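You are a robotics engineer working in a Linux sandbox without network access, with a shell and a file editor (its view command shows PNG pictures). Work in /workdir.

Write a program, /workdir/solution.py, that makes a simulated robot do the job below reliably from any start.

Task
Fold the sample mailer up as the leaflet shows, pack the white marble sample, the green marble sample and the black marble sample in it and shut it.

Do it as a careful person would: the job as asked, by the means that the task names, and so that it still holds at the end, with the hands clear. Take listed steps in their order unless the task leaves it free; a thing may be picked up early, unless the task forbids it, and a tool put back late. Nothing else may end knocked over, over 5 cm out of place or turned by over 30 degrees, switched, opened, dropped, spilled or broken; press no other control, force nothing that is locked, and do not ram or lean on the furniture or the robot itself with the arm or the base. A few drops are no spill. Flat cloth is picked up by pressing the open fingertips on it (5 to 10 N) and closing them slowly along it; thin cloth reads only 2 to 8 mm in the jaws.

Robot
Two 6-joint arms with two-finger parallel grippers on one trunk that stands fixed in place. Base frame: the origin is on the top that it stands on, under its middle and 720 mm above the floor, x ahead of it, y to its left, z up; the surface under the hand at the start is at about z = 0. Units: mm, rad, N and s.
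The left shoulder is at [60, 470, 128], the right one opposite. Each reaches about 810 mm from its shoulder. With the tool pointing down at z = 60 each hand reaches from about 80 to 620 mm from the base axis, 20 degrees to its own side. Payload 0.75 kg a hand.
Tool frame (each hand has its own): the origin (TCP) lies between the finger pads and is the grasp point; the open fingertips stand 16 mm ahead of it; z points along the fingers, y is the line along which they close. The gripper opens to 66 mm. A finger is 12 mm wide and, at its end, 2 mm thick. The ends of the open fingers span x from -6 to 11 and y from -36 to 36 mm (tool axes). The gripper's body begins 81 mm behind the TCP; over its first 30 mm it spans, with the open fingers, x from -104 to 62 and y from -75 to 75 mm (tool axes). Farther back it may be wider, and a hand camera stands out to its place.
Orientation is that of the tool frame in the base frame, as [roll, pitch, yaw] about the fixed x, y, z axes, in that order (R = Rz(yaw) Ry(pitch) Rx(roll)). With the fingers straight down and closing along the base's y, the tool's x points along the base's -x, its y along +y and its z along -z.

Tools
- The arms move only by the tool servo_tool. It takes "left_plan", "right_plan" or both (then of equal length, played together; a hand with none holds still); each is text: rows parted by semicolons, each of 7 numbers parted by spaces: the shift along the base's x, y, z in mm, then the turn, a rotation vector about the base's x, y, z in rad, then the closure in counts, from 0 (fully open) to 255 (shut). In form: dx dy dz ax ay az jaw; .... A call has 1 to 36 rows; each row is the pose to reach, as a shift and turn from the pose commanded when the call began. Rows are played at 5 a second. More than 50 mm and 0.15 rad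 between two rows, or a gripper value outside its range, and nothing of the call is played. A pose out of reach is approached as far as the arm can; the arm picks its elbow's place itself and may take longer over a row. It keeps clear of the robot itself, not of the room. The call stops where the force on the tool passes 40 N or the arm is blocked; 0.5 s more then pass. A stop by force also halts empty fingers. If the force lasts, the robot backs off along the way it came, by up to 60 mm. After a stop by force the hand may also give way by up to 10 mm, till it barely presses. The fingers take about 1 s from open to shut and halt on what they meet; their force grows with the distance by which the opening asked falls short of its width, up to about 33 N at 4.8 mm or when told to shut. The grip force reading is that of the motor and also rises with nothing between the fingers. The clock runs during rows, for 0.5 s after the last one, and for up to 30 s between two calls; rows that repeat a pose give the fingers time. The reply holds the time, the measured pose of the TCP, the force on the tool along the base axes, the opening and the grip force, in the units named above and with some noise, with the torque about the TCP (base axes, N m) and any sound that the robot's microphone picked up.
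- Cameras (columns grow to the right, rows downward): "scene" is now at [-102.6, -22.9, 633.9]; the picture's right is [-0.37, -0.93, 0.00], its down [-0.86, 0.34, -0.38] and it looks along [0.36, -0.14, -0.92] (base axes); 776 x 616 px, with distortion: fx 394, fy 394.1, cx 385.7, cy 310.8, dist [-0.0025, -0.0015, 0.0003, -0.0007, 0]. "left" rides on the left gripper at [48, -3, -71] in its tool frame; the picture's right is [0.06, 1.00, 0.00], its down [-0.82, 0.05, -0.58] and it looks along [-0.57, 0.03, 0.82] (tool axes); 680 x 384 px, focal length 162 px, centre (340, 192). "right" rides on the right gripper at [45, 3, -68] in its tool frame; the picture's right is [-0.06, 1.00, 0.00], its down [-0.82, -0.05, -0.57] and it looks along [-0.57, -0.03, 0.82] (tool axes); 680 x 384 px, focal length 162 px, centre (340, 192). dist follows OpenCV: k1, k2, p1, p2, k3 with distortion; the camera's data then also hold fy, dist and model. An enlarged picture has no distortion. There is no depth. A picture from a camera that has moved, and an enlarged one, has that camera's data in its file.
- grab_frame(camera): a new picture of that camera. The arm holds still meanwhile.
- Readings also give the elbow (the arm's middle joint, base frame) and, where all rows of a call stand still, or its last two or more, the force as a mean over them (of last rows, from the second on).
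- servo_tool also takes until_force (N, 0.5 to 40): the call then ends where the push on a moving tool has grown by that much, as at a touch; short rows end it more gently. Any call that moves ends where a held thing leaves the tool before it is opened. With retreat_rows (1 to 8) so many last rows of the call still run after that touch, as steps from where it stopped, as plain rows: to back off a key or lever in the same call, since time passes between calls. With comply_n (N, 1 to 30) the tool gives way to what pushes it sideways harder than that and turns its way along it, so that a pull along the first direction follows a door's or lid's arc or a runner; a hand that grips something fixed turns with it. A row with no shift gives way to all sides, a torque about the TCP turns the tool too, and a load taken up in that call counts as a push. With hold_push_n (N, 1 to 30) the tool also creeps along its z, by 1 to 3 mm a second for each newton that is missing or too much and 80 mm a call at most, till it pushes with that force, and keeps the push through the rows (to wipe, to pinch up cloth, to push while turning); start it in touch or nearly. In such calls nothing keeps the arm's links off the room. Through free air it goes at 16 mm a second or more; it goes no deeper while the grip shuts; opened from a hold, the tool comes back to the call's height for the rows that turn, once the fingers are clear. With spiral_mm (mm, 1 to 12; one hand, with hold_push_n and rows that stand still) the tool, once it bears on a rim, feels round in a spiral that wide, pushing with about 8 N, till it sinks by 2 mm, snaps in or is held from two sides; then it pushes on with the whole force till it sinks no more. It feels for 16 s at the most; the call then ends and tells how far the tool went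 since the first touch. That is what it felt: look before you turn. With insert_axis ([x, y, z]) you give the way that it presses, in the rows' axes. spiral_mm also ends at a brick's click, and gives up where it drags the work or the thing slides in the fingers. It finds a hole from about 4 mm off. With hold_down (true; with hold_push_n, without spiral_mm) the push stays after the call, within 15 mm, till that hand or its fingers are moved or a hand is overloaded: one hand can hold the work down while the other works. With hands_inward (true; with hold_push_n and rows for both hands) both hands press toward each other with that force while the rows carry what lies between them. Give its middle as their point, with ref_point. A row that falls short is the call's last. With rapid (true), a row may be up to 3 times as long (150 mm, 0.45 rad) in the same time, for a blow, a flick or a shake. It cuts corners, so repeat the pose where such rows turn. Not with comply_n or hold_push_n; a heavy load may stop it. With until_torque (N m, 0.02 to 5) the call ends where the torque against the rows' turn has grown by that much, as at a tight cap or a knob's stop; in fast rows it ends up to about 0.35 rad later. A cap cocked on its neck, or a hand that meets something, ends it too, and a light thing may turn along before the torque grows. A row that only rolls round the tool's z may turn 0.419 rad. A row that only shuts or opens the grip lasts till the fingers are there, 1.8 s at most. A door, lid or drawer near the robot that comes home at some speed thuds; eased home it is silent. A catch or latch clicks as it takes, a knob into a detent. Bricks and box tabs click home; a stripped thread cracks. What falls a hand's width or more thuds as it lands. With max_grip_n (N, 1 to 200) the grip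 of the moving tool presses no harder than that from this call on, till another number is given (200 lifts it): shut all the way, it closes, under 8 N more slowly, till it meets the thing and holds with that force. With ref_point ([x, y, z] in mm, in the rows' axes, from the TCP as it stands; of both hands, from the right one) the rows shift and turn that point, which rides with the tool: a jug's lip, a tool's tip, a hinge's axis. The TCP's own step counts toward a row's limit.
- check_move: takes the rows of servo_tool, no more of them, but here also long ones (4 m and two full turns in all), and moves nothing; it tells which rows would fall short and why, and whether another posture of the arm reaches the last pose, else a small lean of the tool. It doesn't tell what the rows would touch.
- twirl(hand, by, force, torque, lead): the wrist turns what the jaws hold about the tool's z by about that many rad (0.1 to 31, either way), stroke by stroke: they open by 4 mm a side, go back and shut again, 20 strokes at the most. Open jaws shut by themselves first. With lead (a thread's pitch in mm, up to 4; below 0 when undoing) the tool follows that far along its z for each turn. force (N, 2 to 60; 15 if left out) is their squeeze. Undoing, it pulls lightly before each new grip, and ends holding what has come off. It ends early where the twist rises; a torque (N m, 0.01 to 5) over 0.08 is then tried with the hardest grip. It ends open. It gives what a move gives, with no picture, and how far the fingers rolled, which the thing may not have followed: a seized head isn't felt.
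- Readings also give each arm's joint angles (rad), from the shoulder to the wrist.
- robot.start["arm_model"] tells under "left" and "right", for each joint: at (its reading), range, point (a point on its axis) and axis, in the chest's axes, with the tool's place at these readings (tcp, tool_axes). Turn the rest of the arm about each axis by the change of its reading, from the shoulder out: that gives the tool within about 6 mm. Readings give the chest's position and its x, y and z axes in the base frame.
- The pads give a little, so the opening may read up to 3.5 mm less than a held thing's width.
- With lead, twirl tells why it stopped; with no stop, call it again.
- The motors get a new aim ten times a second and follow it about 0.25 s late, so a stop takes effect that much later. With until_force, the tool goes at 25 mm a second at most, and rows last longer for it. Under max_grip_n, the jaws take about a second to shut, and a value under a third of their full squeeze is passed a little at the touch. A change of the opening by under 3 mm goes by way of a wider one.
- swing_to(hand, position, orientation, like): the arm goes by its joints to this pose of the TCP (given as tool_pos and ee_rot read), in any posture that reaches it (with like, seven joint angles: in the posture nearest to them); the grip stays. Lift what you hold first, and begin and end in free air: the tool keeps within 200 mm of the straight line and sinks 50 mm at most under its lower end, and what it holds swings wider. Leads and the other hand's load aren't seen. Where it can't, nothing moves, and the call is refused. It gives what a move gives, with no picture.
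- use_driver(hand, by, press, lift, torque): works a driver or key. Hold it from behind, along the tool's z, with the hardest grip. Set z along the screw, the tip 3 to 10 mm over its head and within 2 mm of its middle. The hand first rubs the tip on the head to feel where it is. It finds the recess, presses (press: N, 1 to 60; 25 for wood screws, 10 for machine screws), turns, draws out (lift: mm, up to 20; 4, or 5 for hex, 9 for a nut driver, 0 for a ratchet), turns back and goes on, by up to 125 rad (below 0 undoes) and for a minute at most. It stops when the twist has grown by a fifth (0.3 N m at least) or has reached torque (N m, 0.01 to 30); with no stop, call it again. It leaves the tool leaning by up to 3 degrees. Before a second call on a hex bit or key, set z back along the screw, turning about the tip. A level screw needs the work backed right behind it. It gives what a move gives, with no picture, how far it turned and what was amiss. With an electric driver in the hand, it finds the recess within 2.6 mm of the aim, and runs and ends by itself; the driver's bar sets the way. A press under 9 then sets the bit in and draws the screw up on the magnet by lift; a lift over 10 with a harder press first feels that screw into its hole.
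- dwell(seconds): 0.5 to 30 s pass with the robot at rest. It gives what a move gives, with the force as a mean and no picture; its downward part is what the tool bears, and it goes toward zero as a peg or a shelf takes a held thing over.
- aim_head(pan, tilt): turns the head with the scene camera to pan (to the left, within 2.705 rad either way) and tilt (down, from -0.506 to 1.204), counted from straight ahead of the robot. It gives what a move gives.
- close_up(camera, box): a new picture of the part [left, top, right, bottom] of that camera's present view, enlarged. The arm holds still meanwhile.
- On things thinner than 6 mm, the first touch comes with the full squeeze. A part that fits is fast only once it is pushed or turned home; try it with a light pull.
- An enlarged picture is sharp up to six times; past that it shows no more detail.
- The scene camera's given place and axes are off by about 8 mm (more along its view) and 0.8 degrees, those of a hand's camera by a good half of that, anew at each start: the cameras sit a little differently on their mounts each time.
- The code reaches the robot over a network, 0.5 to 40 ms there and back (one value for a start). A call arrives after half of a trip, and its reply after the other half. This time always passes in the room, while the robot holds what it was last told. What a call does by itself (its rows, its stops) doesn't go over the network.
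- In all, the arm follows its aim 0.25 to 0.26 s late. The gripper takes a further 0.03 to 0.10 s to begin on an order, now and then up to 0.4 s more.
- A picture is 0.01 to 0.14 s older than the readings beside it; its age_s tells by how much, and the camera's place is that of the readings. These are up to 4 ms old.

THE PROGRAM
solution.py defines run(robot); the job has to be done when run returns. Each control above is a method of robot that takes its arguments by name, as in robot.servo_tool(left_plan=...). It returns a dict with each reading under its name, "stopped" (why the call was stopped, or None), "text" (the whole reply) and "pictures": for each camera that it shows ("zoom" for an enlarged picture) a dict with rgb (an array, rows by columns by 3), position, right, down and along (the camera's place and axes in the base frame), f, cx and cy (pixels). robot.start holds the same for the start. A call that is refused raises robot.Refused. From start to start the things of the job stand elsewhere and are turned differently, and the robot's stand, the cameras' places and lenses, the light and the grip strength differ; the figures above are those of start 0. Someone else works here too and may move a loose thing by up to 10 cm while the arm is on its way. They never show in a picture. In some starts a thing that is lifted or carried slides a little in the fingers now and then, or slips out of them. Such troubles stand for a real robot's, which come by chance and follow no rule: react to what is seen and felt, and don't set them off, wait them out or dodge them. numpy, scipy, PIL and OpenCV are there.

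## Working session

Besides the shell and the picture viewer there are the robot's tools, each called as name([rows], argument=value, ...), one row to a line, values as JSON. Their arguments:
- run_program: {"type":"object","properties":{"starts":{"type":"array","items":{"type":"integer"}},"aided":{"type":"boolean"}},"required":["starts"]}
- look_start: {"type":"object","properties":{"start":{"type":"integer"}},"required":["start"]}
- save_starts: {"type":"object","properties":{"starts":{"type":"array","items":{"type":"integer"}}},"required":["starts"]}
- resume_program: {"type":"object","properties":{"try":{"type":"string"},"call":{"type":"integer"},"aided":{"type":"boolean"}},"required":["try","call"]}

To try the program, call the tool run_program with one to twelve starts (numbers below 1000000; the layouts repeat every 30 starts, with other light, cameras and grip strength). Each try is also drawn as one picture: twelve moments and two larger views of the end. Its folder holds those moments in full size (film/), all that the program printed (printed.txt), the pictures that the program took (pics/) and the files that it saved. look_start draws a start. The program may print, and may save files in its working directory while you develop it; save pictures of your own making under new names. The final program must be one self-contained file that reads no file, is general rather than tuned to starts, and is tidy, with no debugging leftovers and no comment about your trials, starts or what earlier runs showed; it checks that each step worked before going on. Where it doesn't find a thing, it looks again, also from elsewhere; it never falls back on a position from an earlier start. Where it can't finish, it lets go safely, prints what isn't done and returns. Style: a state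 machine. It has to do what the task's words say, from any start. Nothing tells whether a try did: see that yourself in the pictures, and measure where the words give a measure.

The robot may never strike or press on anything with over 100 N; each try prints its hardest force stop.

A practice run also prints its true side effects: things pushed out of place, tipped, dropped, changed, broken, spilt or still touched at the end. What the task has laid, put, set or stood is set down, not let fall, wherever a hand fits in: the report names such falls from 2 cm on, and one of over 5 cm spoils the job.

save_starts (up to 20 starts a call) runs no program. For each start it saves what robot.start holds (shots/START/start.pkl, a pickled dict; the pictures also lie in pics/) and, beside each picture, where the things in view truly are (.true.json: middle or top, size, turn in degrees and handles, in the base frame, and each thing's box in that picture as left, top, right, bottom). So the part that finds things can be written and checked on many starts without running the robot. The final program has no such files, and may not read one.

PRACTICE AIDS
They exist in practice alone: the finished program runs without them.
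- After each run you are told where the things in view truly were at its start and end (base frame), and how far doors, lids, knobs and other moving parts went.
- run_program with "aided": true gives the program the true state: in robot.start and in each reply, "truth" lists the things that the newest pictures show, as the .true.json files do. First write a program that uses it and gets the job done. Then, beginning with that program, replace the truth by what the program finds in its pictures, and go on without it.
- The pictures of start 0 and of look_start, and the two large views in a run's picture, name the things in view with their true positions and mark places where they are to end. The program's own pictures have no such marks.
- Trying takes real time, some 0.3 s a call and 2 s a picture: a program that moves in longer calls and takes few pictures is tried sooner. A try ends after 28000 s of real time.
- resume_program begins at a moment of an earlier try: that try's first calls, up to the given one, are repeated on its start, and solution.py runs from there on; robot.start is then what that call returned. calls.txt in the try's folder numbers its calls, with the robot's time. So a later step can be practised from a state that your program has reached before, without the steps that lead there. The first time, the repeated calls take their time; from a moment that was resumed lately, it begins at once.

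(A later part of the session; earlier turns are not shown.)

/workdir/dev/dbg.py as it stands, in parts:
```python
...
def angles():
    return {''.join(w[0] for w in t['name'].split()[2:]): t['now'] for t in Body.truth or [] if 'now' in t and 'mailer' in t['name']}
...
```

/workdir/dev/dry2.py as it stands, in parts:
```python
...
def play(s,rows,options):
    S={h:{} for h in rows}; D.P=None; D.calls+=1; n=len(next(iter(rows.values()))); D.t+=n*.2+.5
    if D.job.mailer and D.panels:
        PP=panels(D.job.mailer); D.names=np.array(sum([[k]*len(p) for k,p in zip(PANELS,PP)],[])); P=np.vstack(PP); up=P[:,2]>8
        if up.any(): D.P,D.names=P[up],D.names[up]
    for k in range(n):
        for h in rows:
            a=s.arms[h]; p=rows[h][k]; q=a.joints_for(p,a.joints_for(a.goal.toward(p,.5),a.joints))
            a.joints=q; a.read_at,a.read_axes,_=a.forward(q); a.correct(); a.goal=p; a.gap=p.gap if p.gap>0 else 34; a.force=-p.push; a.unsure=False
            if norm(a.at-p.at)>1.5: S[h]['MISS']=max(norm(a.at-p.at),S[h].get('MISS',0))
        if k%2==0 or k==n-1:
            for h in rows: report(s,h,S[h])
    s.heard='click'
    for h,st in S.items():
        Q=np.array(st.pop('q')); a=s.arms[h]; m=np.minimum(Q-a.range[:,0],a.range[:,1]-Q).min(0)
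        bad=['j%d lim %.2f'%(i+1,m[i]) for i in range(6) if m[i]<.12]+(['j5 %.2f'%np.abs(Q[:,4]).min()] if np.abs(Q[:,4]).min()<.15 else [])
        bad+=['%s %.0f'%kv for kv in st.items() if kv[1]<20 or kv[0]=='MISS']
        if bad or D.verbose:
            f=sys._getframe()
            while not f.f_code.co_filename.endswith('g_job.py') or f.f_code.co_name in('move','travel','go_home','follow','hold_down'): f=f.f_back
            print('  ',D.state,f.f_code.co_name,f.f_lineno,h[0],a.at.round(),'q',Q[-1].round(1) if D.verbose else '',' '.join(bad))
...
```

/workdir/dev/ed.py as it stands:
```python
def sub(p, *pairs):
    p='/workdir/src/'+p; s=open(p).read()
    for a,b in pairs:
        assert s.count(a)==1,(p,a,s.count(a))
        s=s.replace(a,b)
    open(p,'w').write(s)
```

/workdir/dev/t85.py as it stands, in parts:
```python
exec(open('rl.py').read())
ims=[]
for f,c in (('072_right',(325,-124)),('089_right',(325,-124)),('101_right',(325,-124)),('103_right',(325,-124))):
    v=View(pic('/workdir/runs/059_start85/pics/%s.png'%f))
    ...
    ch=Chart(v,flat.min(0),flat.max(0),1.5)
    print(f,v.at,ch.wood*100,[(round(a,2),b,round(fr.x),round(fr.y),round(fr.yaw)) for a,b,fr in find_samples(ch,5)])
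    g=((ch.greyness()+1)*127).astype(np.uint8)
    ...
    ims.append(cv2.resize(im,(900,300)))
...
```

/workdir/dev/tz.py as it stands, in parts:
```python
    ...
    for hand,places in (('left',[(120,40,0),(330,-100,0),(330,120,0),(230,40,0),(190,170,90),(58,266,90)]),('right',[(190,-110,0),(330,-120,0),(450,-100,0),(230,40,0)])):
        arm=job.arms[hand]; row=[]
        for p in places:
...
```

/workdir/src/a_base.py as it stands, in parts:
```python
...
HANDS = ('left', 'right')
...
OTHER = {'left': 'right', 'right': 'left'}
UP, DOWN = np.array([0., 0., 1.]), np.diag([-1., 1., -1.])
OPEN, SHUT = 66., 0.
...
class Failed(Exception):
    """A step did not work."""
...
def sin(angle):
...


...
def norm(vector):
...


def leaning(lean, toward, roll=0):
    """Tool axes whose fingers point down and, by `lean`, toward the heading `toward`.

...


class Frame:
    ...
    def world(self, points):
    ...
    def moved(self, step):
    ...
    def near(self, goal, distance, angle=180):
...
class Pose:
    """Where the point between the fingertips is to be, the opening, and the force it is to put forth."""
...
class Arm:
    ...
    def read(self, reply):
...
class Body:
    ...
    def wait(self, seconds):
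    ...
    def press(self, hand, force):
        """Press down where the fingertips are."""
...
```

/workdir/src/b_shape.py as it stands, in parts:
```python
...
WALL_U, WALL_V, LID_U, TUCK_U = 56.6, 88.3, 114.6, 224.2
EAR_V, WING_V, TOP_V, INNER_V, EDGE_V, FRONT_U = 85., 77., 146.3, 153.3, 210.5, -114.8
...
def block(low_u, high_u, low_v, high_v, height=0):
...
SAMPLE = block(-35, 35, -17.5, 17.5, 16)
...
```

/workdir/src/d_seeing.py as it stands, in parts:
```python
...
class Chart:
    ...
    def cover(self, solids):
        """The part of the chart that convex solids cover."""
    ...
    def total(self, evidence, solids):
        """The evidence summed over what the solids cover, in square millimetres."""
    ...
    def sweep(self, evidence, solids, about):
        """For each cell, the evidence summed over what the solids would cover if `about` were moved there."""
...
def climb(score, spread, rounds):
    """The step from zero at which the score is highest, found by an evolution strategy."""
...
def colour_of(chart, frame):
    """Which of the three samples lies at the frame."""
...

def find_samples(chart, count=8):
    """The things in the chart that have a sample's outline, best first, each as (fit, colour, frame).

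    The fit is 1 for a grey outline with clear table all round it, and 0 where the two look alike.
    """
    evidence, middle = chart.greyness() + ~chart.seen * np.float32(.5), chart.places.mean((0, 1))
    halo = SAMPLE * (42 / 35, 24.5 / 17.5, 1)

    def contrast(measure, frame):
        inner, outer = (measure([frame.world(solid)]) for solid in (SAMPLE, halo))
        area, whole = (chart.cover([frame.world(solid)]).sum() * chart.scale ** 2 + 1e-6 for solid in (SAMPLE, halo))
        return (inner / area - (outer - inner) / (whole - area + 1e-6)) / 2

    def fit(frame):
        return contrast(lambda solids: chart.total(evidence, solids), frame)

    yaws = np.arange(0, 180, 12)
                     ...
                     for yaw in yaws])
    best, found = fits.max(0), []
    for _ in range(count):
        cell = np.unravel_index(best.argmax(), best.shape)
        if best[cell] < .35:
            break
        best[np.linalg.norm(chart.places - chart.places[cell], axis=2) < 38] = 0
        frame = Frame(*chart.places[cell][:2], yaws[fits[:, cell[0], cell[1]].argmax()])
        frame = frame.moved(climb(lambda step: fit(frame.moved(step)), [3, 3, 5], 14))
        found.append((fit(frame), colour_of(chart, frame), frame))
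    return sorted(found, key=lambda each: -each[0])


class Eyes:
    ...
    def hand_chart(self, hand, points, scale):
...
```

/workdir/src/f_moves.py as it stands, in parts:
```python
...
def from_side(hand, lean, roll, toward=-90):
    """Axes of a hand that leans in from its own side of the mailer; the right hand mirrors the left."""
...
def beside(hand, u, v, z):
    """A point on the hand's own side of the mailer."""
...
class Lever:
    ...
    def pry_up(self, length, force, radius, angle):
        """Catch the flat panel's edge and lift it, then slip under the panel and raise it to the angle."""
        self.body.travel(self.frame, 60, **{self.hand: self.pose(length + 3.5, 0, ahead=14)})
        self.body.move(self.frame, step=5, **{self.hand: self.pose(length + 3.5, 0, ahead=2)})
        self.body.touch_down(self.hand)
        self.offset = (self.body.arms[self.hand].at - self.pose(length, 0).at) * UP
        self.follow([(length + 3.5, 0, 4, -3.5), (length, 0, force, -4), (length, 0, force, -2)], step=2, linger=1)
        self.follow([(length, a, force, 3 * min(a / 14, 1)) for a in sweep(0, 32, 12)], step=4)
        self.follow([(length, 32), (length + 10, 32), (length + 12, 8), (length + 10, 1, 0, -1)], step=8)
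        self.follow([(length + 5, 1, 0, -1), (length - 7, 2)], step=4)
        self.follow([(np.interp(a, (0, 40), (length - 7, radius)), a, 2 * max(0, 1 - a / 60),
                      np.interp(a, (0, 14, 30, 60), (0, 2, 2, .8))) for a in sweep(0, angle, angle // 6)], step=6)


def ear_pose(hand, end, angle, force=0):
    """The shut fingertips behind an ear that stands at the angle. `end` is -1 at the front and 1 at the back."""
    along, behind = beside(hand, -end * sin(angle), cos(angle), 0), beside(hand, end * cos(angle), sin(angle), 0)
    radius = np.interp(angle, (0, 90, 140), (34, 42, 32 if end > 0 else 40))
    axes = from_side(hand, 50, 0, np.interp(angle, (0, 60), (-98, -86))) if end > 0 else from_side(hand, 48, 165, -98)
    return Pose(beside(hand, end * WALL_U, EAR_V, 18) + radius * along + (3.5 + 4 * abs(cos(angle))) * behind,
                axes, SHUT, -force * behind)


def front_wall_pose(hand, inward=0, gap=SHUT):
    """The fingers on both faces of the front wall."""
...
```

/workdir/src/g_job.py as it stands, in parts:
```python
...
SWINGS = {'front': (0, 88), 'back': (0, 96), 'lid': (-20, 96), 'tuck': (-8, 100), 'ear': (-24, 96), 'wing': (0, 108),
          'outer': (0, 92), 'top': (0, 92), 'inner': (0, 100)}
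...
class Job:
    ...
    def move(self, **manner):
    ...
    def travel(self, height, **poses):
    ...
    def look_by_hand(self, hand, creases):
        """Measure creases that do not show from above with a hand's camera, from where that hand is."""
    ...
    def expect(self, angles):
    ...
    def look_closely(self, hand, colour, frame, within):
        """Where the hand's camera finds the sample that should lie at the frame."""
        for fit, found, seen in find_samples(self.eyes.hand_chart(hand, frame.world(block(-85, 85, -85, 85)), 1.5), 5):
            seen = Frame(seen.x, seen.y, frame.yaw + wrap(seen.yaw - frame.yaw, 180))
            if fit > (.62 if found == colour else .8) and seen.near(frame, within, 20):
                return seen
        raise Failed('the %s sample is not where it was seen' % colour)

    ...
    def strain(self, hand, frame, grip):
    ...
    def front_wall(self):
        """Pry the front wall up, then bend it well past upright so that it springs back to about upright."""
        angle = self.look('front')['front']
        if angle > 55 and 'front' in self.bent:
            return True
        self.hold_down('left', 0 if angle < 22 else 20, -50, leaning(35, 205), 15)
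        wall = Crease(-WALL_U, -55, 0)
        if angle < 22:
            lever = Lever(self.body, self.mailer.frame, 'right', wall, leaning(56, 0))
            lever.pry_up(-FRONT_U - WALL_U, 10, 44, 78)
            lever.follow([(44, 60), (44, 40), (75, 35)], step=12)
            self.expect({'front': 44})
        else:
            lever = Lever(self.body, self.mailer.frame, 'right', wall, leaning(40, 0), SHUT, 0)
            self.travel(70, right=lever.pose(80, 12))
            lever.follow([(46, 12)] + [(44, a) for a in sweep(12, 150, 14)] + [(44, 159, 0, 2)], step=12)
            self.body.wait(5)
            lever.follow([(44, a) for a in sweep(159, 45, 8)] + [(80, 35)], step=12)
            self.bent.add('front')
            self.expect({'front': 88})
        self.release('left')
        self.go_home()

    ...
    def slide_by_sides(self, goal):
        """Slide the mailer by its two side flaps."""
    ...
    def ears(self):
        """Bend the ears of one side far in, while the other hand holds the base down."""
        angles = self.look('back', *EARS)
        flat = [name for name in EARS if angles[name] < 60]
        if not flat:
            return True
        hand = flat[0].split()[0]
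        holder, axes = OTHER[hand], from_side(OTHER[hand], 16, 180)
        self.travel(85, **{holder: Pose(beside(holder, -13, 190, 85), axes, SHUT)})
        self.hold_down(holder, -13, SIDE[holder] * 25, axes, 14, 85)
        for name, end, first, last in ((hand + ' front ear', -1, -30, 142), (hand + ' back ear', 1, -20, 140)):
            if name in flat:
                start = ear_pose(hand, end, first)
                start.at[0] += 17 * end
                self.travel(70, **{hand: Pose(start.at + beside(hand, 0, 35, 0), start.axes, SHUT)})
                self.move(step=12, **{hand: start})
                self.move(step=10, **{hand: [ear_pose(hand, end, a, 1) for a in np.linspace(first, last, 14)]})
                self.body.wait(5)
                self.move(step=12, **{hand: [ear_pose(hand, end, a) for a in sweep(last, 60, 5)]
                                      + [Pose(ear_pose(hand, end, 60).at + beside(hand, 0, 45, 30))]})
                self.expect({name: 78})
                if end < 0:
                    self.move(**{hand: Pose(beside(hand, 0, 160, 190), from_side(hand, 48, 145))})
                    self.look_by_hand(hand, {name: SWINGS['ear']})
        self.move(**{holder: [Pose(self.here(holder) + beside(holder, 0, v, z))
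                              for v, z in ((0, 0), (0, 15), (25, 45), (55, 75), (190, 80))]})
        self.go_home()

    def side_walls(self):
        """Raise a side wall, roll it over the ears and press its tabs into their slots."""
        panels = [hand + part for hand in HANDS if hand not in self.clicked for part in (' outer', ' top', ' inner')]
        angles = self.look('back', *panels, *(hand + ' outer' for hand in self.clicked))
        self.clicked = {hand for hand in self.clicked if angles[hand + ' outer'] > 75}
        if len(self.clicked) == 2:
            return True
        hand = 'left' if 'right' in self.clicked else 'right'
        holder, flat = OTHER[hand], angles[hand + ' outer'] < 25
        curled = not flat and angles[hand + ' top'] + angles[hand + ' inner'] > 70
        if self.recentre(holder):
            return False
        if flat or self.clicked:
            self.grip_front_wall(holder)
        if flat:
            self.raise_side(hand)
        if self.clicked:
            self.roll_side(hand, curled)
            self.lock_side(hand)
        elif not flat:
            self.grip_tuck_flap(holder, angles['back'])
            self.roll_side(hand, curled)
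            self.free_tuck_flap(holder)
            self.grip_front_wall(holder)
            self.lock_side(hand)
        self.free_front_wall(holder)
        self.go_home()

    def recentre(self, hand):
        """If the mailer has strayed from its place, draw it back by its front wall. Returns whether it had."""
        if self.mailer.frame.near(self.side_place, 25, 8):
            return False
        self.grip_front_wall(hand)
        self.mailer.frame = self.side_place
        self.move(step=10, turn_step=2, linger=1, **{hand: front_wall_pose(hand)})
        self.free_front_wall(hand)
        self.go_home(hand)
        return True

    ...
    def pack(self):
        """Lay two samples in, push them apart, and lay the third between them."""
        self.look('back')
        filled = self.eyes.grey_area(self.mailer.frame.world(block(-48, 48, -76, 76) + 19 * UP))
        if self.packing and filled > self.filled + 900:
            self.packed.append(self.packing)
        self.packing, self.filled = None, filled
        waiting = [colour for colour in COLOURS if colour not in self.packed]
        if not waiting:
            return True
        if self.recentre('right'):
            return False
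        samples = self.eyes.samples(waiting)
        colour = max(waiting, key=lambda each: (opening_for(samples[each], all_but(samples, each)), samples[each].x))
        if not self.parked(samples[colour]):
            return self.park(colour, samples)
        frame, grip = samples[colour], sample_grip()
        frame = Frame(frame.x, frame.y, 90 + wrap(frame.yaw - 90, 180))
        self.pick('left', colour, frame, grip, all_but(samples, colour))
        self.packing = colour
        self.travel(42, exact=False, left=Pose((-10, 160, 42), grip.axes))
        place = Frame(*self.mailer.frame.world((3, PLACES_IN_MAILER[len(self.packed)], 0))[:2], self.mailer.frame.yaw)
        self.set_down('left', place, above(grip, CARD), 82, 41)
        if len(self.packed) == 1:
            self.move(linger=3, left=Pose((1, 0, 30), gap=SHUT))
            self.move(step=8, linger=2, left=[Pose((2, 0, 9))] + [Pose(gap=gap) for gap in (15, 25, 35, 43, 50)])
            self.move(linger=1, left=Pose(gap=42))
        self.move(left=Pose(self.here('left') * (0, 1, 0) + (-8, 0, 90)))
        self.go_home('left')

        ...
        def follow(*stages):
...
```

```bash
cd /workdir; for s in 73 74 75 76 79 80 81 82 83 87; do dev/L 059_start$s 0 9999 200 | grep "MOVED\|!!\|FAILED\|runs\|END"; done
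```

```text
/workdir/runs/059_start73
#219 t308 !! front_wall:1429 stopped in row 10 (left hand): force at 40 N 
#519 t821 !! lock_side:1656<side_walls:1562 heard: click, click
#567 t901 !! lock_side:1656<side_walls:1556 heard: click, click
#741 t1187 !! follow:1776<close_lid:1783<lid:1760 stopped in row 25 (right hand): the held thing left the tool; the commanded pose is now the measured one
#753 t1219 END cpu 58
/workdir/runs/059_start74
#11 t15 FAILED pick:1301<park:1352<clear_table:1383 the cameras do not agree on the black sample
#48 t65 FAILED check_hold:1317<set_down:1323<park:1359<clear_table:1383 the sample slipped out of the fingers
#457 t745 !! lock_side:1656<side_walls:1562 heard: click, click
#504 t827 !! lock_side:1656<side_walls:1556 heard: click, click
#682 t1138 END cpu 60
/workdir/runs/059_start75
#38 t58 FAILED pick:1301<park:1352<clear_table:1383 the cameras do not agree on the white sample
#72 t115 FAILED pick:1301<park:1352<clear_table:1383 the cameras do not agree on the green sample
#511 t834 !! lock_side:1655<side_walls:1562 heard: click, click
#558 t920 !! lock_side:1656<side_walls:1556 heard: click, click
#721 t1200 !! follow:1776<close_lid:1783<lid:1760 stopped in row 25 (right hand): the held thing left the tool; the commanded pose is now the measured one
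#733 t1230 END cpu 65
/workdir/runs/059_start76
#194 t278 !! front_wall:1429 stopped in row 9 (left hand): force at 40 N 
#452 t757 !! lock_side:1657<side_walls:1562 heard: click, click
#495 t835 !! lock_side:1656<side_walls:1556 heard: click, click
#510 t859 FAILED look_closely:1290<pick:1303<pack:1684 the green sample is not where it was seen
#683 t1153 !! follow:1776<close_lid:1783<lid:1760 stopped in row 25 (right hand): the held thing left the tool; the commanded pose is now the measured one
#696 t1184 END cpu 63
/workdir/runs/059_start79
#11 t15 FAILED pick:1301<park:1352<clear_table:1383 the cameras do not agree on the black sample
#441 t652 MOVED barrel lid [295. 215. 13.] [296. 210. 13.]
#443 t654 MOVED barrel lid [296. 210. 13.] [295. 208. 13.]
#445 t656 MOVED barrel lid [295. 208. 13.] [295. 172. 13.]
#450 t668 MOVED barrel lid [295. 172. 13.] [294. 170. 13.]
#546 t854 !! lock_side:1655<side_walls:1562 heard: click, click
#553 t869 MOVED barrel lid [294. 170. 13.] [296. 170. 13.]
#588 t932 !! lock_side:1656<side_walls:1556 heard: click, click
#770 t1244 END cpu 66
/workdir/runs/059_start80
#11 t16 FAILED pick:1301<park:1352<clear_table:1383 the cameras do not agree on the white sample
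#71 t103 FAILED pick:1301<park:1352<clear_table:1383 the cameras do not agree on the green sample
#222 t331 !! front_wall:1429 stopped in row 9 (left hand): force at 40 N 
#507 t832 !! lock_side:1655<side_walls:1562 heard: click, click
#548 t905 !! lock_side:1656<side_walls:1556 heard: click, click
#721 t1189 !! follow:1776<close_lid:1783<lid:1760 stopped in row 25 (right hand): the held thing left the tool; the commanded pose is now the measured one
#734 t1220 END cpu 67
/workdir/runs/059_start81
#70 t96 FAILED pick:1311<park:1352<clear_table:1383 the fingers missed the black sample
#83 t124 FAILED pick:1301<park:1352<clear_table:1383 the cameras do not agree on the black sample
#293 t453 FAILED check_pinch:1256<lift_back_wall:1463<back_wall:1451 the left hand has no hold on the tuck flap
#538 t879 !! lock_side:1656<side_walls:1562 heard: click, click
#586 t962 !! lock_side:1656<side_walls:1556 heard: click, click
#601 t986 FAILED look_closely:1290<pick:1303<pack:1684 the black sample is not where it was seen
#790 t1316 END cpu 73
/workdir/runs/059_start82
#11 t18 FAILED pick:1301<park:1352<clear_table:1383 the cameras do not agree on the white sample
#463 t747 !! lock_side:1656<side_walls:1562 heard: click, click
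#513 t834 !! lock_side:1656<side_walls:1556 heard: click, click
#693 t1144 END cpu 59
/workdir/runs/059_start83
#11 t15 FAILED pick:1301<park:1352<clear_table:1383 the cameras do not agree on the green sample
#463 t754 !! lock_side:1655<side_walls:1562 heard: click, click
#511 t836 !! lock_side:1656<side_walls:1556 heard: click, click
#698 t1148 END cpu 60
/workdir/runs/059_start87
#39 t54 FAILED look_closely:1290<pick:1296<park:1352<clear_table:1383 the white sample is not where it was seen
#77 t119 FAILED pick:1301<park:1352<clear_table:1383 the cameras do not agree on the green sample
#525 t865 !! lock_side:1656<side_walls:1562 heard: click, click
#570 t943 !! lock_side:1656<side_walls:1556 heard: click, click
#739 t1246 END cpu 65
```

```bash
cd /workdir/dev; sed -i 's/job.arms/job.body.arms/' tz.py; python3 tz.py | awk '!s[substr($1,5)]++'
```

```text
056_start60 [0 0 0 0 1 1] [-3 -3 -3 -3]
056_start61 [1 1 1 1 1 0] [-1 -1 -1 -1]
056_start64 [ 0  1  0  0  0 -1] [-2 -3 -3 -3]
056_start65 [2 2 2 2 1 1] [-2 -2 -3 -3]
056_start69 [0 0 0 0 1 1] [-3 -3 -3 -3]
056_start70 [2 4 2 2 2 2] [-1 -1 -1 -1]
056_start71 [3 4 3 3 3 2] [0 0 1 1]
056_start72 [3 4 3 3 4 3] [-1 -1 -1 -1]
058_start66 [0 1 1 0 0 0] [-2 -2 -2 -2]
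058_start67 [ 0  1  1  1  0 -1] [0 0 1 1]
058_start68 [-1 -2 -1 -1 -2 -1] [-3 -4 -4 -5]
059_start73 [2 3 2 2 2 1] [0 0 1 0]
059_start74 [ 0  0  0  0 -1 -1] [0 1 1 1]
059_start75 [4 5 4 4 3 2] [ 0 -1  0  0]
059_start76 [2 2 2 2 2 1] [0 1 1 1]
059_start79 [2 3 2 2 0 0] [-2 -3 -4 -3]
059_start80 [2 3 2 2 1 1] [-2 -3 -4 -3]
059_start81 [3 5 4 4 3 2] [-2 -2 -3 -3]
059_start82 [2 4 3 3 1 0] [-1  0  1  0]
059_start83 [ 0  0  0  0  0 -1] [-2 -2 -2 -2]
059_start84 [2 3 2 2 2 1] [-1 -2 -2 -2]
059_start87 [3 4 2 3 4 3] [-2 -2 -3 -3]
```

```bash
cd /workdir; dev/T 059_start73 208 222 170; dev/T 059_start76 188 196 170; dev/T 059_start84 211 223 170; dev/L 059_start79 425 460; dev/T 059_start79 436 452 170
```

```text
#208 t287 hold_down:1262<front_wall:1425 | l [0 -50 1] e[-0.5 -2.4 4.7] F[1 2 7] g0.1
#209 t288 hold_down:1263<front_wall:1425 | l [0 -50 5.7] e[1.3 -0.5 -0.4] F[-2 -7 11] g0.1
#210 t293 front_wall:1429 | r [-99.8 -55 42.9] e[-1.9 -1 1.9] F[0 1 2] g65.4
#211 t294 front_wall:1429 | r [-99.8 -55 42.9] e[-0.7 -0.7 -0.1] F[-1 -2 1] g65.4
#212 t295 front_wall:1429 | r [-99.8 -55 30.9] e[0.2 -0.9 -0.7] F[-1 -0 1] g65.4
#213 t296 front_wall:1429 | r [-99.8 -55 28.4] e[0.6 -1 -0.1] F[-0 -2 1] g65.4
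#214 t296 front_wall:1429 | r [-99.8 -55 25.9] e[0.4 -0.2 2.1] F[-5 -3 7] g64.8
#215 t298 front_wall:1429 | l [0 -50 5.7] e[1.7 0.5 -0.5] F[6 3 21] g0.1 | r [-96.3 -55 28] e[0.4 1 0] F[-15 -4 10] g65.2
#216 t301 front_wall:1429 | l [0 -50 5.7] e[1.5 0.4 -0.4] F[8 2 23] g0.1 | r [-87.5 -55 58.8] e[8.5 -8.2 0.6] F[-1 -1 -2] g65.3
#217 t304 front_wall:1429 | l [0 -50 5.7] e[1.4 0.5 -0.6] F[1 2 25] g0.1 | r [-106.3 -55 29.2] e[-0.2 0.2 -1] F[0 0 2] g65.3
#218 t306 front_wall:1429 | l [0 -50 5.7] e[1.4 0.5 -0.5] F[2 0 24] g0.1 | r [-89.3 -55 29.8] e[-6.5 2 -1.9] F[-13 -7 10] g65.2
#219 t308 front_wall:1429 | l [5.7 -51 8] e[0 0 0] F[-0 -1 0] g0.2 | r [-81 -48.6 56] e[0 0 0] F[1 1 1] g65.3
#220 t309 let_go:1227 | l [5.7 -51 8] e[-4.8 -0.3 2.8] F[-0 5 8] g17.5
#221 t310 let_go:1227 | l [36.8 -36.2 57.1] e[1.1 -0.4 -3.7] F[-1 -3 -0] g17.8
#222 t312 let_go:1227 | l [37.9 -36.6 130] e[0.3 0.9 -3.7] F[1 0 -2] g17.8
#188 t266 front_wall:1429 | r [-99.8 -55 28.4] e[0.7 0.5 0.1] F[0 1 1] g66.1
#189 t267 front_wall:1429 | r [-99.8 -55 25.9] e[0.2 0.7 1.7] F[-3 -1 6] g65.5
#190 t268 front_wall:1429 | l [0 -50 4.5] e[2.7 3.9 -0.6] F[8 8 23] g0.0 | r [-96.3 -55 27.5] e[2.6 -1.2 -0] F[-10 -3 2] g65.8
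#191 t271 front_wall:1429 | l [0 -50 4.5] e[2.5 3.7 -0.6] F[8 8 25] g0.0 | r [-87.5 -55 58.4] e[8.9 -9.1 1.2] F[-1 0 -2] g65.8
#192 t274 front_wall:1429 | l [0 -50 4.5] e[2.4 3.5 -0.5] F[4 7 27] g0.0 | r [-106.3 -55 28.7] e[0.2 -0.7 -1.1] F[0 -1 2] g65.7
#193 t276 front_wall:1429 | l [0 -50 4.5] e[2.4 3.5 -0.5] F[3 8 24] g0.0 | r [-89.3 -55 29.3] e[-5.1 0.8 -1.8] F[-9 -4 6] g65.7
#194 t278 front_wall:1429 | l [2.9 -48.9 6.8] e[0 0 0] F[0 0 0] g0.0 | r [-84.1 -50.4 49.4] e[0 0 0] F[0 -1 2] g65.8
#195 t279 let_go:1227 | l [2.9 -48.9 6.8] e[-4.1 -1.4 3.4] F[0 4 5] g17.3
#196 t280 let_go:1227 | l [34.1 -34.5 56] e[3 2.2 -3.9] F[-1 -3 -1] g18.1
#211 t312 hold_down:1260<front_wall:1425 | l [20 -50 15] e[1.5 0.2 0.4] F[-0 -1 1] g0.0
#212 t312 hold_down:1260<front_wall:1425 | l [20 -50 15] e[1.1 0.9 -0.8] F[-0 1 0] g0.0
#213 t313 hold_down:1260<front_wall:1425 | l [20 -50 15] e[1.6 -0.8 -1.7] F[0 3 0] g0.0
#214 t314 hold_down:1260<front_wall:1425 | l [20 -50 15] e[-0.8 -0.6 2.1] F[0 -2 -2] g0.0
#215 t315 hold_down:1261<front_wall:1425 | l [20 -50 6] e[-1.2 0.7 -0.4] F[-1 -0 2] g0.0
#216 t316 hold_down:1262<front_wall:1425 | l [20 -50 3.5] e[-1.1 -0.2 1.8] F[0 5 4] g0.0
#217 t316 hold_down:1262<front_wall:1425 | l [20 -50 1] e[-1.1 -1 4.1] F[2 -0 8] g0.0
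#218 t318 hold_down:1263<front_wall:1425 | l [20 -50 5.1] e[-0.5 -0.5 -0.3] F[-2 -4 21] g0.0
#219 t323 front_wall:1434 | r [-134.9 -55 18.1] e[-0.7 1.6 -0] F[1 0 1] g0.0
#220 t324 front_wall:1434 | r [-134.9 -55 18.1] e[-0.5 0.3 -0.7] F[0 1 0] g0.0
#221 t328 front_wall:1435 | r [-20.1 -50.3 27.2] e[0 0 0] F[-0 1 3] g0.0
#222 t329 let_go:1227 | l [20.1 -50.5 7.4] e[-4 -2 3.1] F[-2 1 6] g17.1
#223 t330 let_go:1227 | l [51.6 -35.8 56.3] e[3.6 0 -2.8] F[0 -4 -1] g18.1
/workdir/runs/059_start79
#437 t641 wait ears:1527 lfe=137 fw=83 bw=78
#440 t646 look (195.5 -32.9 0.9) bare 0 lfe=75
#440 t646 true (201 -34 0) bw=78 fw=83 lfe=79 rbe=-7 rfe=-16
#441 t652 MOVED barrel lid [295. 215. 13.] [296. 210. 13.]
#443 t654 MOVED barrel lid [296. 210. 13.] [295. 208. 13.]
#445 t656 MOVED barrel lid [295. 208. 13.] [295. 172. 13.]
#449 t665 wait ears:1527 lbe=127 fw=83 lfe=79 bw=80
#450 t668 MOVED barrel lid [295. 172. 13.] [294. 170. 13.]
#453 t679 STATE ears cpu 41
#454 t679 look (196.3 -33.6 0.8) bare 0 b=80 lfe=74 lbe=72 rfe=-17 rbe=-7
#454 t679 true (201 -34 0) 
#436 t641 ears:1527 grab_frame
#437 t641 ears:1527 grab_frame
#438 t644 ears:1528 | l [-25.3 154.4 48] e[-0.4 0.8 -2.9] F[0 -3 -2] g0.2
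#439 t646 ears:1532 | l [-0 160 190] e[-2.3 2.6 -3.3] F[-0 -0 -2] g0.2
#440 t646 look_by_hand:1249<ears:1533 grab_frame
#441 t652 ears:1524 | l [92 149.5 18] e[4 0.9 0.2] F[1 1 6] g0.2
#442 t653 ears:1524 | l [92 149.5 18] e[-1.1 2.4 -2.8] F[1 0 2] g0.2
#443 t654 ears:1524 | l [92 149.5 18] e[-3.6 -0.9 -0.4] F[0 -0 -1] g0.2
#444 t655 ears:1524 | l [92 149.5 18] e[-2.6 -0.2 -1.6] F[-2 1 1] g0.2
#445 t656 ears:1525 | l [92 114.5 18] e[-0.7 0.9 -3.6] F[-2 2 1] g0.2
#446 t659 ears:1526 | l [31 64.7 18] e[-4.8 -0.6 -2.5] F[-3 2 1] g0.2
#448 t665 ears:1527 grab_frame
#449 t665 ears:1527 grab_frame
#450 t668 ears:1528 | l [25.3 154.4 48] e[-4.7 -1.4 -2.7] F[1 -2 -2] g0.2
#451 t671 ears:1534 | r [-13 -215 82.5] e[1.1 -0.4 -0.8] F[-0 2 0] g0.0
#452 t677 ears:1536 | l [39.5 395.3 189.3] e[-3.2 1.2 -1.9] F[-0 -0 -2] g0.2 | r [66.7 -365.2 215.3] e[0.8 0.8 -1.1] F[-2 -0 -3] g0.0
```

```bash
cd /workdir/dev; cat > e1.py <<'E'
from ed import sub
sub('d_seeing.py',
('''def find_samples(chart, count=8):
    """The things in the chart that have a sample's outline, best first, each as (fit, colour, frame).

    The fit is 1 for a grey outline with clear table all round it, and 0 where the two look alike.
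    """''','''def find_samples(chart, count, doubt=0):
    """The things in the chart that have a sample's outline, best first, each as (fit, colour, frame).

    The fit is 1 for a grey outline with clear table all round it, and 0 where the two look alike.
    `doubt` is by how much the camera's height may be off.
    """'''),
('''    def contrast(measure, frame):
        inner, outer = (measure([frame.world(solid)]) for solid in (SAMPLE, halo))
        area, whole = (chart.cover([frame.world(solid)]).sum() * chart.scale ** 2 + 1e-6 for solid in (SAMPLE, halo))
''','''    def contrast(measure, frame, lift=0):
        solids = [[frame.world(solid) + lift * UP] for solid in (SAMPLE, halo)]
        inner, outer = map(measure, solids)
        area, whole = (chart.cover(solid).sum() * chart.scale ** 2 + 1e-6 for solid in solids)
'''),
('''    def fit(frame):
        return contrast(lambda solids: chart.total(evidence, solids), frame)
''','''    def fit(frame, step):
        return contrast(lambda solids: chart.total(evidence, solids), frame.moved(step), step[3]) - (step[3] / 70) ** 2
'''),
('''        frame = frame.moved(climb(lambda step: fit(frame.moved(step)), [3, 3, 5], 14))
        found.append((fit(frame), colour_of(chart, frame), frame))
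''','''        step = climb(lambda each: fit(frame, each), [3, 3, 5, doubt], 14 + doubt)
        found.append((fit(frame, step), colour_of(chart, frame.moved(step)), frame.moved(step)))
'''))
sub('g_job.py',
('''        for fit, found, seen in find_samples(self.eyes.hand_chart(hand, frame.world(block(-85, 85, -85, 85)), 1.5), 5):
''','''        chart = self.eyes.hand_chart(hand, frame.world(block(-85, 85, -85, 85)), 1.5)
        for fit, found, seen in find_samples(chart, 5, 0 if hand in self.calibrated else 6):
'''),
("leaning(35, 205), 15)","leaning(35, 205), 15 if angle < 22 else 12)"),
('''        hand = flat[0].split()[0]
''','''        if not self.mailer.frame.near(self.side_place, 25, 8):
            return self.slide_by_sides(self.side_place)
        hand = flat[0].split()[0]
'''),
('''        for name, end, first, last in ((hand + ' front ear', -1, -30, 142), (hand + ' back ear', 1, -20, 140)):
            if name in flat:
                start = ear_pose(hand, end, first)
                start.at[0] += 17 * end
                self.travel(70, **{hand: Pose(start.at + beside(hand, 0, 35, 0), start.axes, SHUT)})
                self.move(step=12, **{hand: start})
                self.move(step=10, **{hand: [ear_pose(hand, end, a, 1) for a in np.linspace(first, last, 14)]})
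                self.body.wait(5)
                self.move(step=12, **{hand: [ear_pose(hand, end, a) for a in sweep(last, 60, 5)]
                                      + [Pose(ear_pose(hand, end, 60).at + beside(hand, 0, 45, 30))]})
                self.expect({name: 78})
                if end < 0:
                    self.move(**{hand: Pose(beside(hand, 0, 160, 190), from_side(hand, 48, 145))})
                    self.look_by_hand(hand, {name: SWINGS['ear']})
''','''        for name, end, first in ((hand + ' front ear', -1, -30), (hand + ' back ear', 1, -20)):
            if name in flat:
                self.bend_ear(hand, end, min(first, angles[name]))
                self.expect({name: 78})
                if end < 0:
                    self.move(**{hand: Pose(beside(hand, 0, 160, 190), from_side(hand, 48, 145))})
                    self.look_by_hand(hand, {name: (-80, 96)})
'''),
('''    def side_walls(self):
''','''    def bend_ear(self, hand, end, angle):
        """Come in past the tip of an ear that stands at the angle, and sweep it round its crease."""
        start, last = ear_pose(hand, end, angle), 141 - end
        start.at[0] = end * (WALL_U + 19 - 56 * sin(angle))
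        self.travel(70, **{hand: Pose(start.at + beside(hand, 0, 35, 0), start.axes, SHUT)})
        self.move(step=12, **{hand: start})
        if norm(self.arms[hand].at - self.arms[hand].goal.at) > 9:
            raise Failed('the %s hand ran into an ear' % hand)
        self.move(step=10, **{hand: [ear_pose(hand, end, a, 1) for a in np.linspace(angle, last, 14)]})
        self.body.wait(5)
        self.move(step=12, **{hand: [ear_pose(hand, end, a) for a in sweep(last, 60, 5)]
                              + [Pose(ear_pose(hand, end, 60).at + beside(hand, 0, 45, 30))]})

    def side_walls(self):
'''),
("        if self.recentre(holder):\n","        if self.recentre():\n"),
('''    def recentre(self, hand):
        """If the mailer has strayed from its place, draw it back by its front wall. Returns whether it had."""
        if self.mailer.frame.near(self.side_place, 25, 8):
            return False
''','''    def recentre(self):
        """If the mailer has strayed from its place, draw it back by its front wall. Returns whether it had."""
        if self.mailer.frame.near(self.side_place, 25, 8):
            return False
        hand = min(HANDS, key=lambda each: self.strain(each, self.mailer.frame, front_wall_pose(each)))
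'''),
)
import re
p='/workdir/src/g_job.py'; s=open(p).read().replace("self.recentre('right')","self.recentre()"); open(p,'w').write(s)
sub('f_moves.py',
("beside(hand, end * WALL_U, EAR_V, 18)","beside(hand, end * WALL_U, EAR_V, 29 if end > 0 else 18)"),
('''        self.follow([(np.interp(a, (0, 40), (length - 7, radius))''','''        self.body.press(OTHER[self.hand], 12)
        self.follow([(np.interp(a, (0, 40), (length - 7, radius))'''))
E
python3 e1.py; sed -i 's/find_samples(ch,5)/find_samples(ch,5,6)/' t85.py; python3 t85.py; grep -n "find_samples" dbg2.py t_*.py dry2.py | head; cat dry2.py | head -80
```

```text
072_right [ 351.1 -130.   156.2] [ 40.8  -2.7 485.5] [(np.float64(0.92), 'green', 332, -97, -5), (np.float64(0.81), 'black', 257, -187, 13), (np.float64(0.42), 'green', 352, -99, 85)]
089_right [ 356.7 -102.3  125.8] [ 39.8  -2.3 498.3] [(np.float64(0.9), 'green', 329, -98, 175), (np.float64(0.72), 'black', 283, -159, 65), (np.float64(0.42), 'green', 302, -110, 88)]
101_right [350.8 -98.9 156.1] [ 39.8  -2.1 500.7] [(np.float64(0.91), 'green', 332, -97, -6), (np.float64(0.91), 'green', 332, -97, 174), (np.float64(0.85), 'black', 263, -163, 65)]
103_right [ 365.9 -103.   124.8] [ 39.6  -2.4 499.1] [(np.float64(0.91), 'green', 330, -98, 175), (np.float64(0.58), 'black', 284, -155, 15), (np.float64(0.43), 'green', 347, -89, 87)]
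dbg2.py:56:_find = find_samples
dbg2.py:57:def find_samples(chart, *a):
t_find.py:8:    t1=time.time(); c3=Chart(v,(-80,-300),(580,380),2,c.wood); S=find_samples(c3)
dry2.py:74:def find_samples(*a): return [(1,'',D.seen)]
"""usage: dry2.py [-v] [-to state] starts -- runs the final program on a kinematic stand-in and reports limits and clearances."""
import os,sys,pickle,json,glob
for f in sorted(glob.glob('/workdir/src/[a-g]_*.py')): exec(compile(open(f).read(),f,'exec'))
from scipy.spatial import cKDTree
np.set_printoptions(precision=1,suppress=True)
def cuboid(x,y,z,d=10):
    g=np.stack(np.meshgrid(*[np.linspace(a,b,2+int(abs(b-a)/d)) for a,b in(x,y,z)],indexing='ij'),-1)
    m=np.ones(g.shape[:3],bool); m[1:-1,1:-1,1:-1]=False; return g[m]
BODY=np.vstack([cuboid((-30,30),(-75,75),(-127,-97)),cuboid((30,62),(-20,20),(-125,-87)),cuboid((-104,-30),(-25,25),(-140,-97)),cuboid((-32,32),(-32,32),(-250,-127),16)])
def fingers(gap): return np.array([(x*(6+5*min(s,65)/65),k*(gap/2+y*(2+.5*min(s,65))),-s) for s in np.arange(0,97,8.) for x in(-1,1) for y in(0,1) for k in(-1,1)])
def cloud(a): return [a.at+P@a.axes.T for P in (fingers(a.goal.gap),BODY)]
def links(a):
    q=a.joints; axes,off=np.eye(3),np.zeros(3); pts=[]
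    for p,s,x in zip(a.points,a.shafts,q-a.zero):
        pts.append(axes@p+off); st=turn(s*x); off=axes@(p-st@p)+off; axes=axes@st
    return np.linspace(pts[2],pts[4],12)
class D: pass
def panels(m):
    out=[]
    for S in m.solids():
        T=S[1::2]; c=T.mean(0); E=np.vstack([np.linspace(a,b,2+int(norm(a-b)/10)) for a,b in zip(T,np.roll(T,-1,0))]); out.append(np.vstack([c+k*(E-c) for k in (1,.75,.5,.25)]))
    return out
def report(b,h,st):
    a=b.arms[h]; F,B=cloud(a); o=b.arms[OTHER[h]]; O=np.vstack(cloud(o)); A=np.vstack([F,B])
    d={'hand':cKDTree(O).query(A,distance_upper_bound=40)[0].min(),'pole':min(np.linalg.norm(A[:,:2],axis=1).min(),np.linalg.norm(links(a)[:,:2],axis=1).min()-30)-27,'table':B[:,2].min()+12,
       'arm':cKDTree(links(o)).query(np.vstack([A[::4],links(a)]))[0].min()-35}
    if D.leaf is not None:
        P=D.leaf.local(A); d['leaflet']=np.max([(-96+np.minimum(P[:,2],265)*.5-P[:,0])*.9,np.abs(P[:,1])-210,P[:,2]-265],0).min()+10
    if D.P is not None:
        x=cKDTree(B).query(D.P,distance_upper_bound=20)[0]
        if x.min()<15: d['body:'+D.names[x.argmin()]]=x.min()+13
    for k,v in d.items(): st[k]=min(st.get(k,1e9),v)
    st.setdefault('q',[]).append(a.joints.copy())
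def play(s,rows,options):
    S={h:{} for h in rows}; D.P=None; D.calls+=1; n=len(next(iter(rows.values()))); D.t+=n*.2+.5
    if D.job.mailer and D.panels:
        PP=panels(D.job.mailer); D.names=np.array(sum([[k]*len(p) for k,p in zip(PANELS,PP)],[])); P=np.vstack(PP); up=P[:,2]>8
        if up.any(): D.P,D.names=P[up],D.names[up]
    for k in range(n):
        for h in rows:
            a=s.arms[h]; p=rows[h][k]; q=a.joints_for(p,a.joints_for(a.goal.toward(p,.5),a.joints))
            a.joints=q; a.read_at,a.read_axes,_=a.forward(q); a.correct(); a.goal=p; a.gap=p.gap if p.gap>0 else 34; a.force=-p.push; a.unsure=False
            if norm(a.at-p.at)>1.5: S[h]['MISS']=max(norm(a.at-p.at),S[h].get('MISS',0))
        if k%2==0 or k==n-1:
            for h in rows: report(s,h,S[h])
    s.heard='click'
    for h,st in S.items():
        Q=np.array(st.pop('q')); a=s.arms[h]; m=np.minimum(Q-a.range[:,0],a.range[:,1]-Q).min(0)
        bad=['j%d lim %.2f'%(i+1,m[i]) for i in range(6) if m[i]<.12]+(['j5 %.2f'%np.abs(Q[:,4]).min()] if np.abs(Q[:,4]).min()<.15 else [])
        bad+=['%s %.0f'%kv for kv in st.items() if kv[1]<20 or kv[0]=='MISS']
        if bad or D.verbose:
            f=sys._getframe()
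            while not f.f_code.co_filename.endswith('g_job.py') or f.f_code.co_name in('move','travel','go_home','follow','hold_down'): f=f.f_back
            print('  ',D.state,f.f_code.co_name,f.f_lineno,h[0],a.at.round(),'q',Q[-1].round(1) if D.verbose else '',' '.join(bad))
def swing(s,h,p):
    a=s.arms[h]; a.joints=a.joints_for(p,a.posture(p)); a.read_at,a.read_axes,_=a.forward(a.joints); a.correct(); a.goal=Pose(p.at,p.axes,66)
def touch(s,*hs,**k): pass
Body.picture=lambda s,c:D.st['pictures']['scene']; Body.play=play; Body.swing=swing; Body.settle=lambda s,*h,**k:None; Body.call=lambda s,*a,**k:{}; Body.touch_down=touch
Eyes.grey_area=lambda s,c:D.calls*100; Eyes.samples=lambda s,cs:{c:D.S[c] for c in cs}; Eyes.hand_chart=lambda *a:None; Eyes.level=lambda s,b:b
Job.check_pinch=lambda *a:None; Job.check_hold=lambda *a:None
def look(s,*c):
    if s.room is None: s.mailer=Mailer(D.M)
    return s.mailer.angles
Job.look=look; _pick=Job.pick; _set=Job.set_down; _slide=Job.slide; _Room=Room.__init__
def pick(s,hand,colour,frame,grip,*o):
    D.seen=frame; D.held=colour
    if D.info: print('   pick',hand,colour,frame.origin,'yaw %.0f'%frame.yaw,'z',grip.axes[:,2].round(2),'strain %.0f'%s.strain(hand,frame,grip))
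    _pick(s,hand,colour,frame,grip,*o)
def set_down(s,hand,frame,*a): D.S[D.held]=frame; _set(s,hand,frame,*a)
def room(s,chart,solids,arms):
    _Room(s,chart,solids,arms)
    if D.st['left_tool_pos'][1]<200: s.distance[:]=100
Job.pick=pick; Job.set_down=set_down; Room.__init__=room
def find_samples(*a): return [(1,'',D.seen)]
def hand_view(*a): return None
def place_camera(*a): return None,100
def sighting(*a): return 0
def calibrate(*a): return 0
def fit_mailer(c,m,*a): return m,0
args=sys.argv[1:]; D.verbose='-v' in args; D.info='-i' in args; D.panels='-p' in args; to=[a[3:] for a in args if a.startswith('to=')]
```

```bash
cd /workdir/dev; sed -n 80,120p dry2.py; ls ../shots | tr '\n' ' '; python3 - <<'E'
import json,glob
for s in (19,4):
    f=glob.glob('/workdir/shots/%d/**/*scene*.true.json'%s,recursive=True)[0]
    d=json.load(open(f))
    for t in (d if isinstance(d,list) else d.get('things',d)): print({k:v for k,v in t.items() if k not in('box','handles')} if isinstance(t,dict) else t)
E
```

```text
args=sys.argv[1:]; D.verbose='-v' in args; D.info='-i' in args; D.panels='-p' in args; to=[a[3:] for a in args if a.startswith('to=')]
for n in [int(a) for a in args if a.isdigit()] or range(30):
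    D.st=pickle.load(open(f'/workdir/shots/{n}/start.pkl','rb')); T=json.load(open(f'/workdir/shots/{n}/pics/000_scene.true.json')); T=T if isinstance(T,list) else T['things']
    F=lambda t,d=0:Frame(*t['centre'][:2],wrap(t['yaw']+d)); D.M=[F(t,90) for t in T if t['name']=='sample mailer'][0]; D.S=dict(zip(COLOURS,[F(t) for t in T if t['name']=='marble sample']))
    D.leaf=([F(t,90) for t in T if t['name']=='leaflet' and t['centre'][1]<0]+[None])[0]; D.calls=D.t=0
    class R: start=D.st; Refused=KeyError
    j=D.job=Job(R); print('start',n)
    for state,tries,_ in j.states:
        D.state=state.__name__
        for k in range(tries+1):
            if state(): break
        else: print('NOT DONE',D.state); break
        if D.state in to: break
    if D.info: print('   calls',D.calls,'t',round(D.t))
0 1 10 11 12 13 14 15 16 17 18 19 2 20 21 22 23 24 25 26 27 28 29 3 4 5 6 7 8 9 {'name': 'sample mailer', 'centre': [215.0, -337.0, 2.0], 'size': [176.0, 113.0, 3.0], 'yaw': 163.0, 'tilt': 0, 'foot_top_z': [0.0, 3.0]}
{'name': 'marble sample', 'centre': [10.0, -150.0, 8.0], 'size': [70.0, 35.0, 16.0], 'yaw': -53.0, 'tilt': 0, 'foot_top_z': [0.0, 16.0]}
{'name': 'sample mailer inside', 'top': [214.0, -340.0, 3.0], 'size': [132.0, 86.0], 'yaw': 163.0}
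{'name': 'marble sample', 'centre': [289.0, -99.0, 8.0], 'size': [70.0, 35.0, 16.0], 'yaw': 78.0, 'tilt': 0, 'foot_top_z': [0.0, 16.0]}
{'name': 'marble sample', 'centre': [187.0, -22.0, 8.0], 'size': [70.0, 35.0, 16.0], 'yaw': -10.0, 'tilt': 0, 'foot_top_z': [0.0, 16.0]}
{'name': 'tumbler frame', 'centre': [365.0, 563.0, 48.0], 'size': [285.0, 140.0, 95.0], 'yaw': -90.0, 'tilt': 0, 'foot_top_z': [0.0, 95.0]}
{'name': 'tumbler barrel', 'centre': [415.0, 325.0, 50.0], 'size': [90.0, 90.0, 100.0], 'yaw': -90.0, 'tilt': 0, 'foot_top_z': [0.0, 100.0]}
{'name': 'bearing block', 'centre': [240.0, 485.0, 14.0], 'size': [16.0, 24.0, 27.0], 'yaw': -93.0, 'tilt': 0, 'foot_top_z': [0.0, 27.0]}
{'name': 'bearing block', 'centre': [240.0, 545.0, 14.0], 'size': [16.0, 24.0, 27.0], 'yaw': -80.0, 'tilt': 0, 'foot_top_z': [0.0, 27.0]}
{'name': 'leaflet', 'centre': [628.0, 540.0, 133.0], 'size': [420.0, 193.0, 265.0], 'yaw': -90.0, 'tilt': 0, 'foot_top_z': [0.0, 265.0]}
{'name': 'sample mailer left back ear', 'centre': [294.0, -450.0, 2.0], 'moves': 'turns', 'axis': [-0.3, -0.95, 0.0], 'pivot': [270.0, -444.0, 2.0], 'now': 0.0, 'shut_open': [90.0, 0.0]}
{'name': 'sample mailer left outer wall', 'centre': [327.0, -372.0, 2.0], 'moves': 'turns', 'axis': [-0.3, -0.95, 0.0], 'pivot': [299.0, -363.0, 2.0], 'now': -0.0, 'shut_open': [90.0, 0.0]}
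{'name': 'sample mailer left wall top', 'centre': [358.0, -382.0, 2.0], 'moves': 'turns', 'axis': [-0.3, -0.95, 0.0], 'pivot': [354.0, -380.0, 2.0], 'now': 0.0, 'shut_open': [90.0, 0.0]}
{'name': 'thumb nut', 'centre': [395.0, 215.0, 8.0], 'size': [30.0, 30.0, 16.0], 'yaw': 90.0, 'tilt': 0, 'foot_top_z': [0.0, 16.0]}
{'name': 'sample mailer left inner wall', 'centre': [388.0, -391.0, 2.0], 'moves': 'turns', 'axis': [-0.3, -0.95, 0.0], 'pivot': [361.0, -382.0, 2.0], 'now': 0.0, 'shut_open': [90.0, 0.0]}
{'name': 'sample mailer left lid wing', 'centre': [257.0, -529.0, 2.0], 'moves': 'turns', 'axis': [-0.3, -0.95, 0.0], 'pivot': [238.0, -520.0, 2.0], 'now': 0.0, 'shut_open': [90.0, 0.0]}
{'name': 'sample mailer', 'centre': [91.0, -269.0, 2.0], 'size': [176.0, 113.0, 3.0], 'yaw': -108.0, 'tilt': 0, 'foot_top_z': [0.0, 3.0]}
{'name': 'marble sample', 'centre': [362.0, -88.0, 8.0], 'size': [70.0, 35.0, 16.0], 'yaw': 136.0, 'tilt': 0, 'foot_top_z': [0.0, 16.0]}
{'name': 'sample mailer inside', 'top': [95.0, -270.0, 3.0], 'size': [132.0, 86.0], 'yaw': -108.0}
{'name': 'marble sample', 'centre': [171.0, -30.0, 8.0], 'size': [70.0, 35.0, 16.0], 'yaw': 154.0, 'tilt': 0, 'foot_top_z': [0.0, 16.0]}
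{'name': 'marble sample', 'centre': [406.0, 58.0, 8.0], 'size': [70.0, 35.0, 16.0], 'yaw': -23.0, 'tilt': 0, 'foot_top_z': [0.0, 16.0]}
{'name': 'sample mailer left inner wall', 'centre': [147.0, -96.0, 2.0], 'moves': 'turns', 'axis': [0.95, -0.31, 0.0], 'pivot': [139.0, -123.0, 2.0], 'now': 0.0, 'shut_open': [90.0, 0.0]}
{'name': 'sample mailer left wall top', 'centre': [138.0, -126.0, 2.0], 'moves': 'turns', 'axis': [0.95, -0.31, 0.0], 'pivot': [136.0, -130.0, 2.0], 'now': 0.0, 'shut_open': [90.0, 0.0]}
{'name': 'sample mailer left back ear', 'centre': [205.0, -190.0, 2.0], 'moves': 'turns', 'axis': [0.95, -0.31, 0.0], 'pivot': [200.0, -215.0, 2.0], 'now': 0.0, 'shut_open': [90.0, 0.0]}
{'name': 'sample mailer left lid wing', 'centre': [284.0, -228.0, 2.0], 'moves': 'turns', 'axis': [0.95, -0.31, 0.0], 'pivot': [275.0, -247.0, 2.0], 'now': 0.0, 'shut_open': [90.0, 0.0]}
{'name': 'sample mailer left outer wall', 'centre': [128.0, -157.0, 2.0], 'moves': 'turns', 'axis': [0.95, -0.31, 0.0], 'pivot': [119.0, -185.0, 2.0], 'now': -0.0, 'shut_open': [90.0, 0.0]}
{'name': 'sample mailer tuck flap', 'centre': [329.0, -346.0, 2.0], 'moves': 'turns', 'axis': [-0.31, -0.95, 0.0], 'pivot': [304.0, -338.0, 2.0], 'now': -0.0, 'shut_open': [90.0, 0.0]}
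{'name': 'barrel lid', 'centre': [295.0, 265.0, 13.0], 'size': [85.0, 85.0, 25.0], 'yaw': -90.0, 'tilt': 0, 'foot_top_z': [0.0, 25.0]}
{'name': 'sample mailer left front ear', 'centre': [45.0, -138.0, 2.0], 'moves': 'turns', 'axis': [0.95, -0.31, 0.0], 'pivot': [35.0, -161.0, 2.0], 'now': -0.0, 'shut_open': [90.0, 0.0]}
{'name': 'sample mailer right lid wing', 'centre': [223.0, -415.0, 2.0], 'moves': 'turns', 'axis': [-0.95, 0.31, 0.0], 'pivot': [227.0, -394.0, 2.0], 'now': 0.0, 'shut_open': [90.0, 0.0]}
{'name': 'leaflet', 'centre': [585.0, -275.0, 133.0], 'size': [420.0, 193.0, 265.0], 'yaw': -98.0, 'tilt': 0, 'foot_top_z': [0.0, 265.0]}
{'name': 'sample mailer lid', 'centre': [252.0, -321.0, 2.0], 'moves': 'turns', 'axis': [-0.31, -0.95, 0.0], 'pivot': [200.0, -304.0, 2.0], 'now': -0.0, 'shut_open': [90.0, 0.0]}
```

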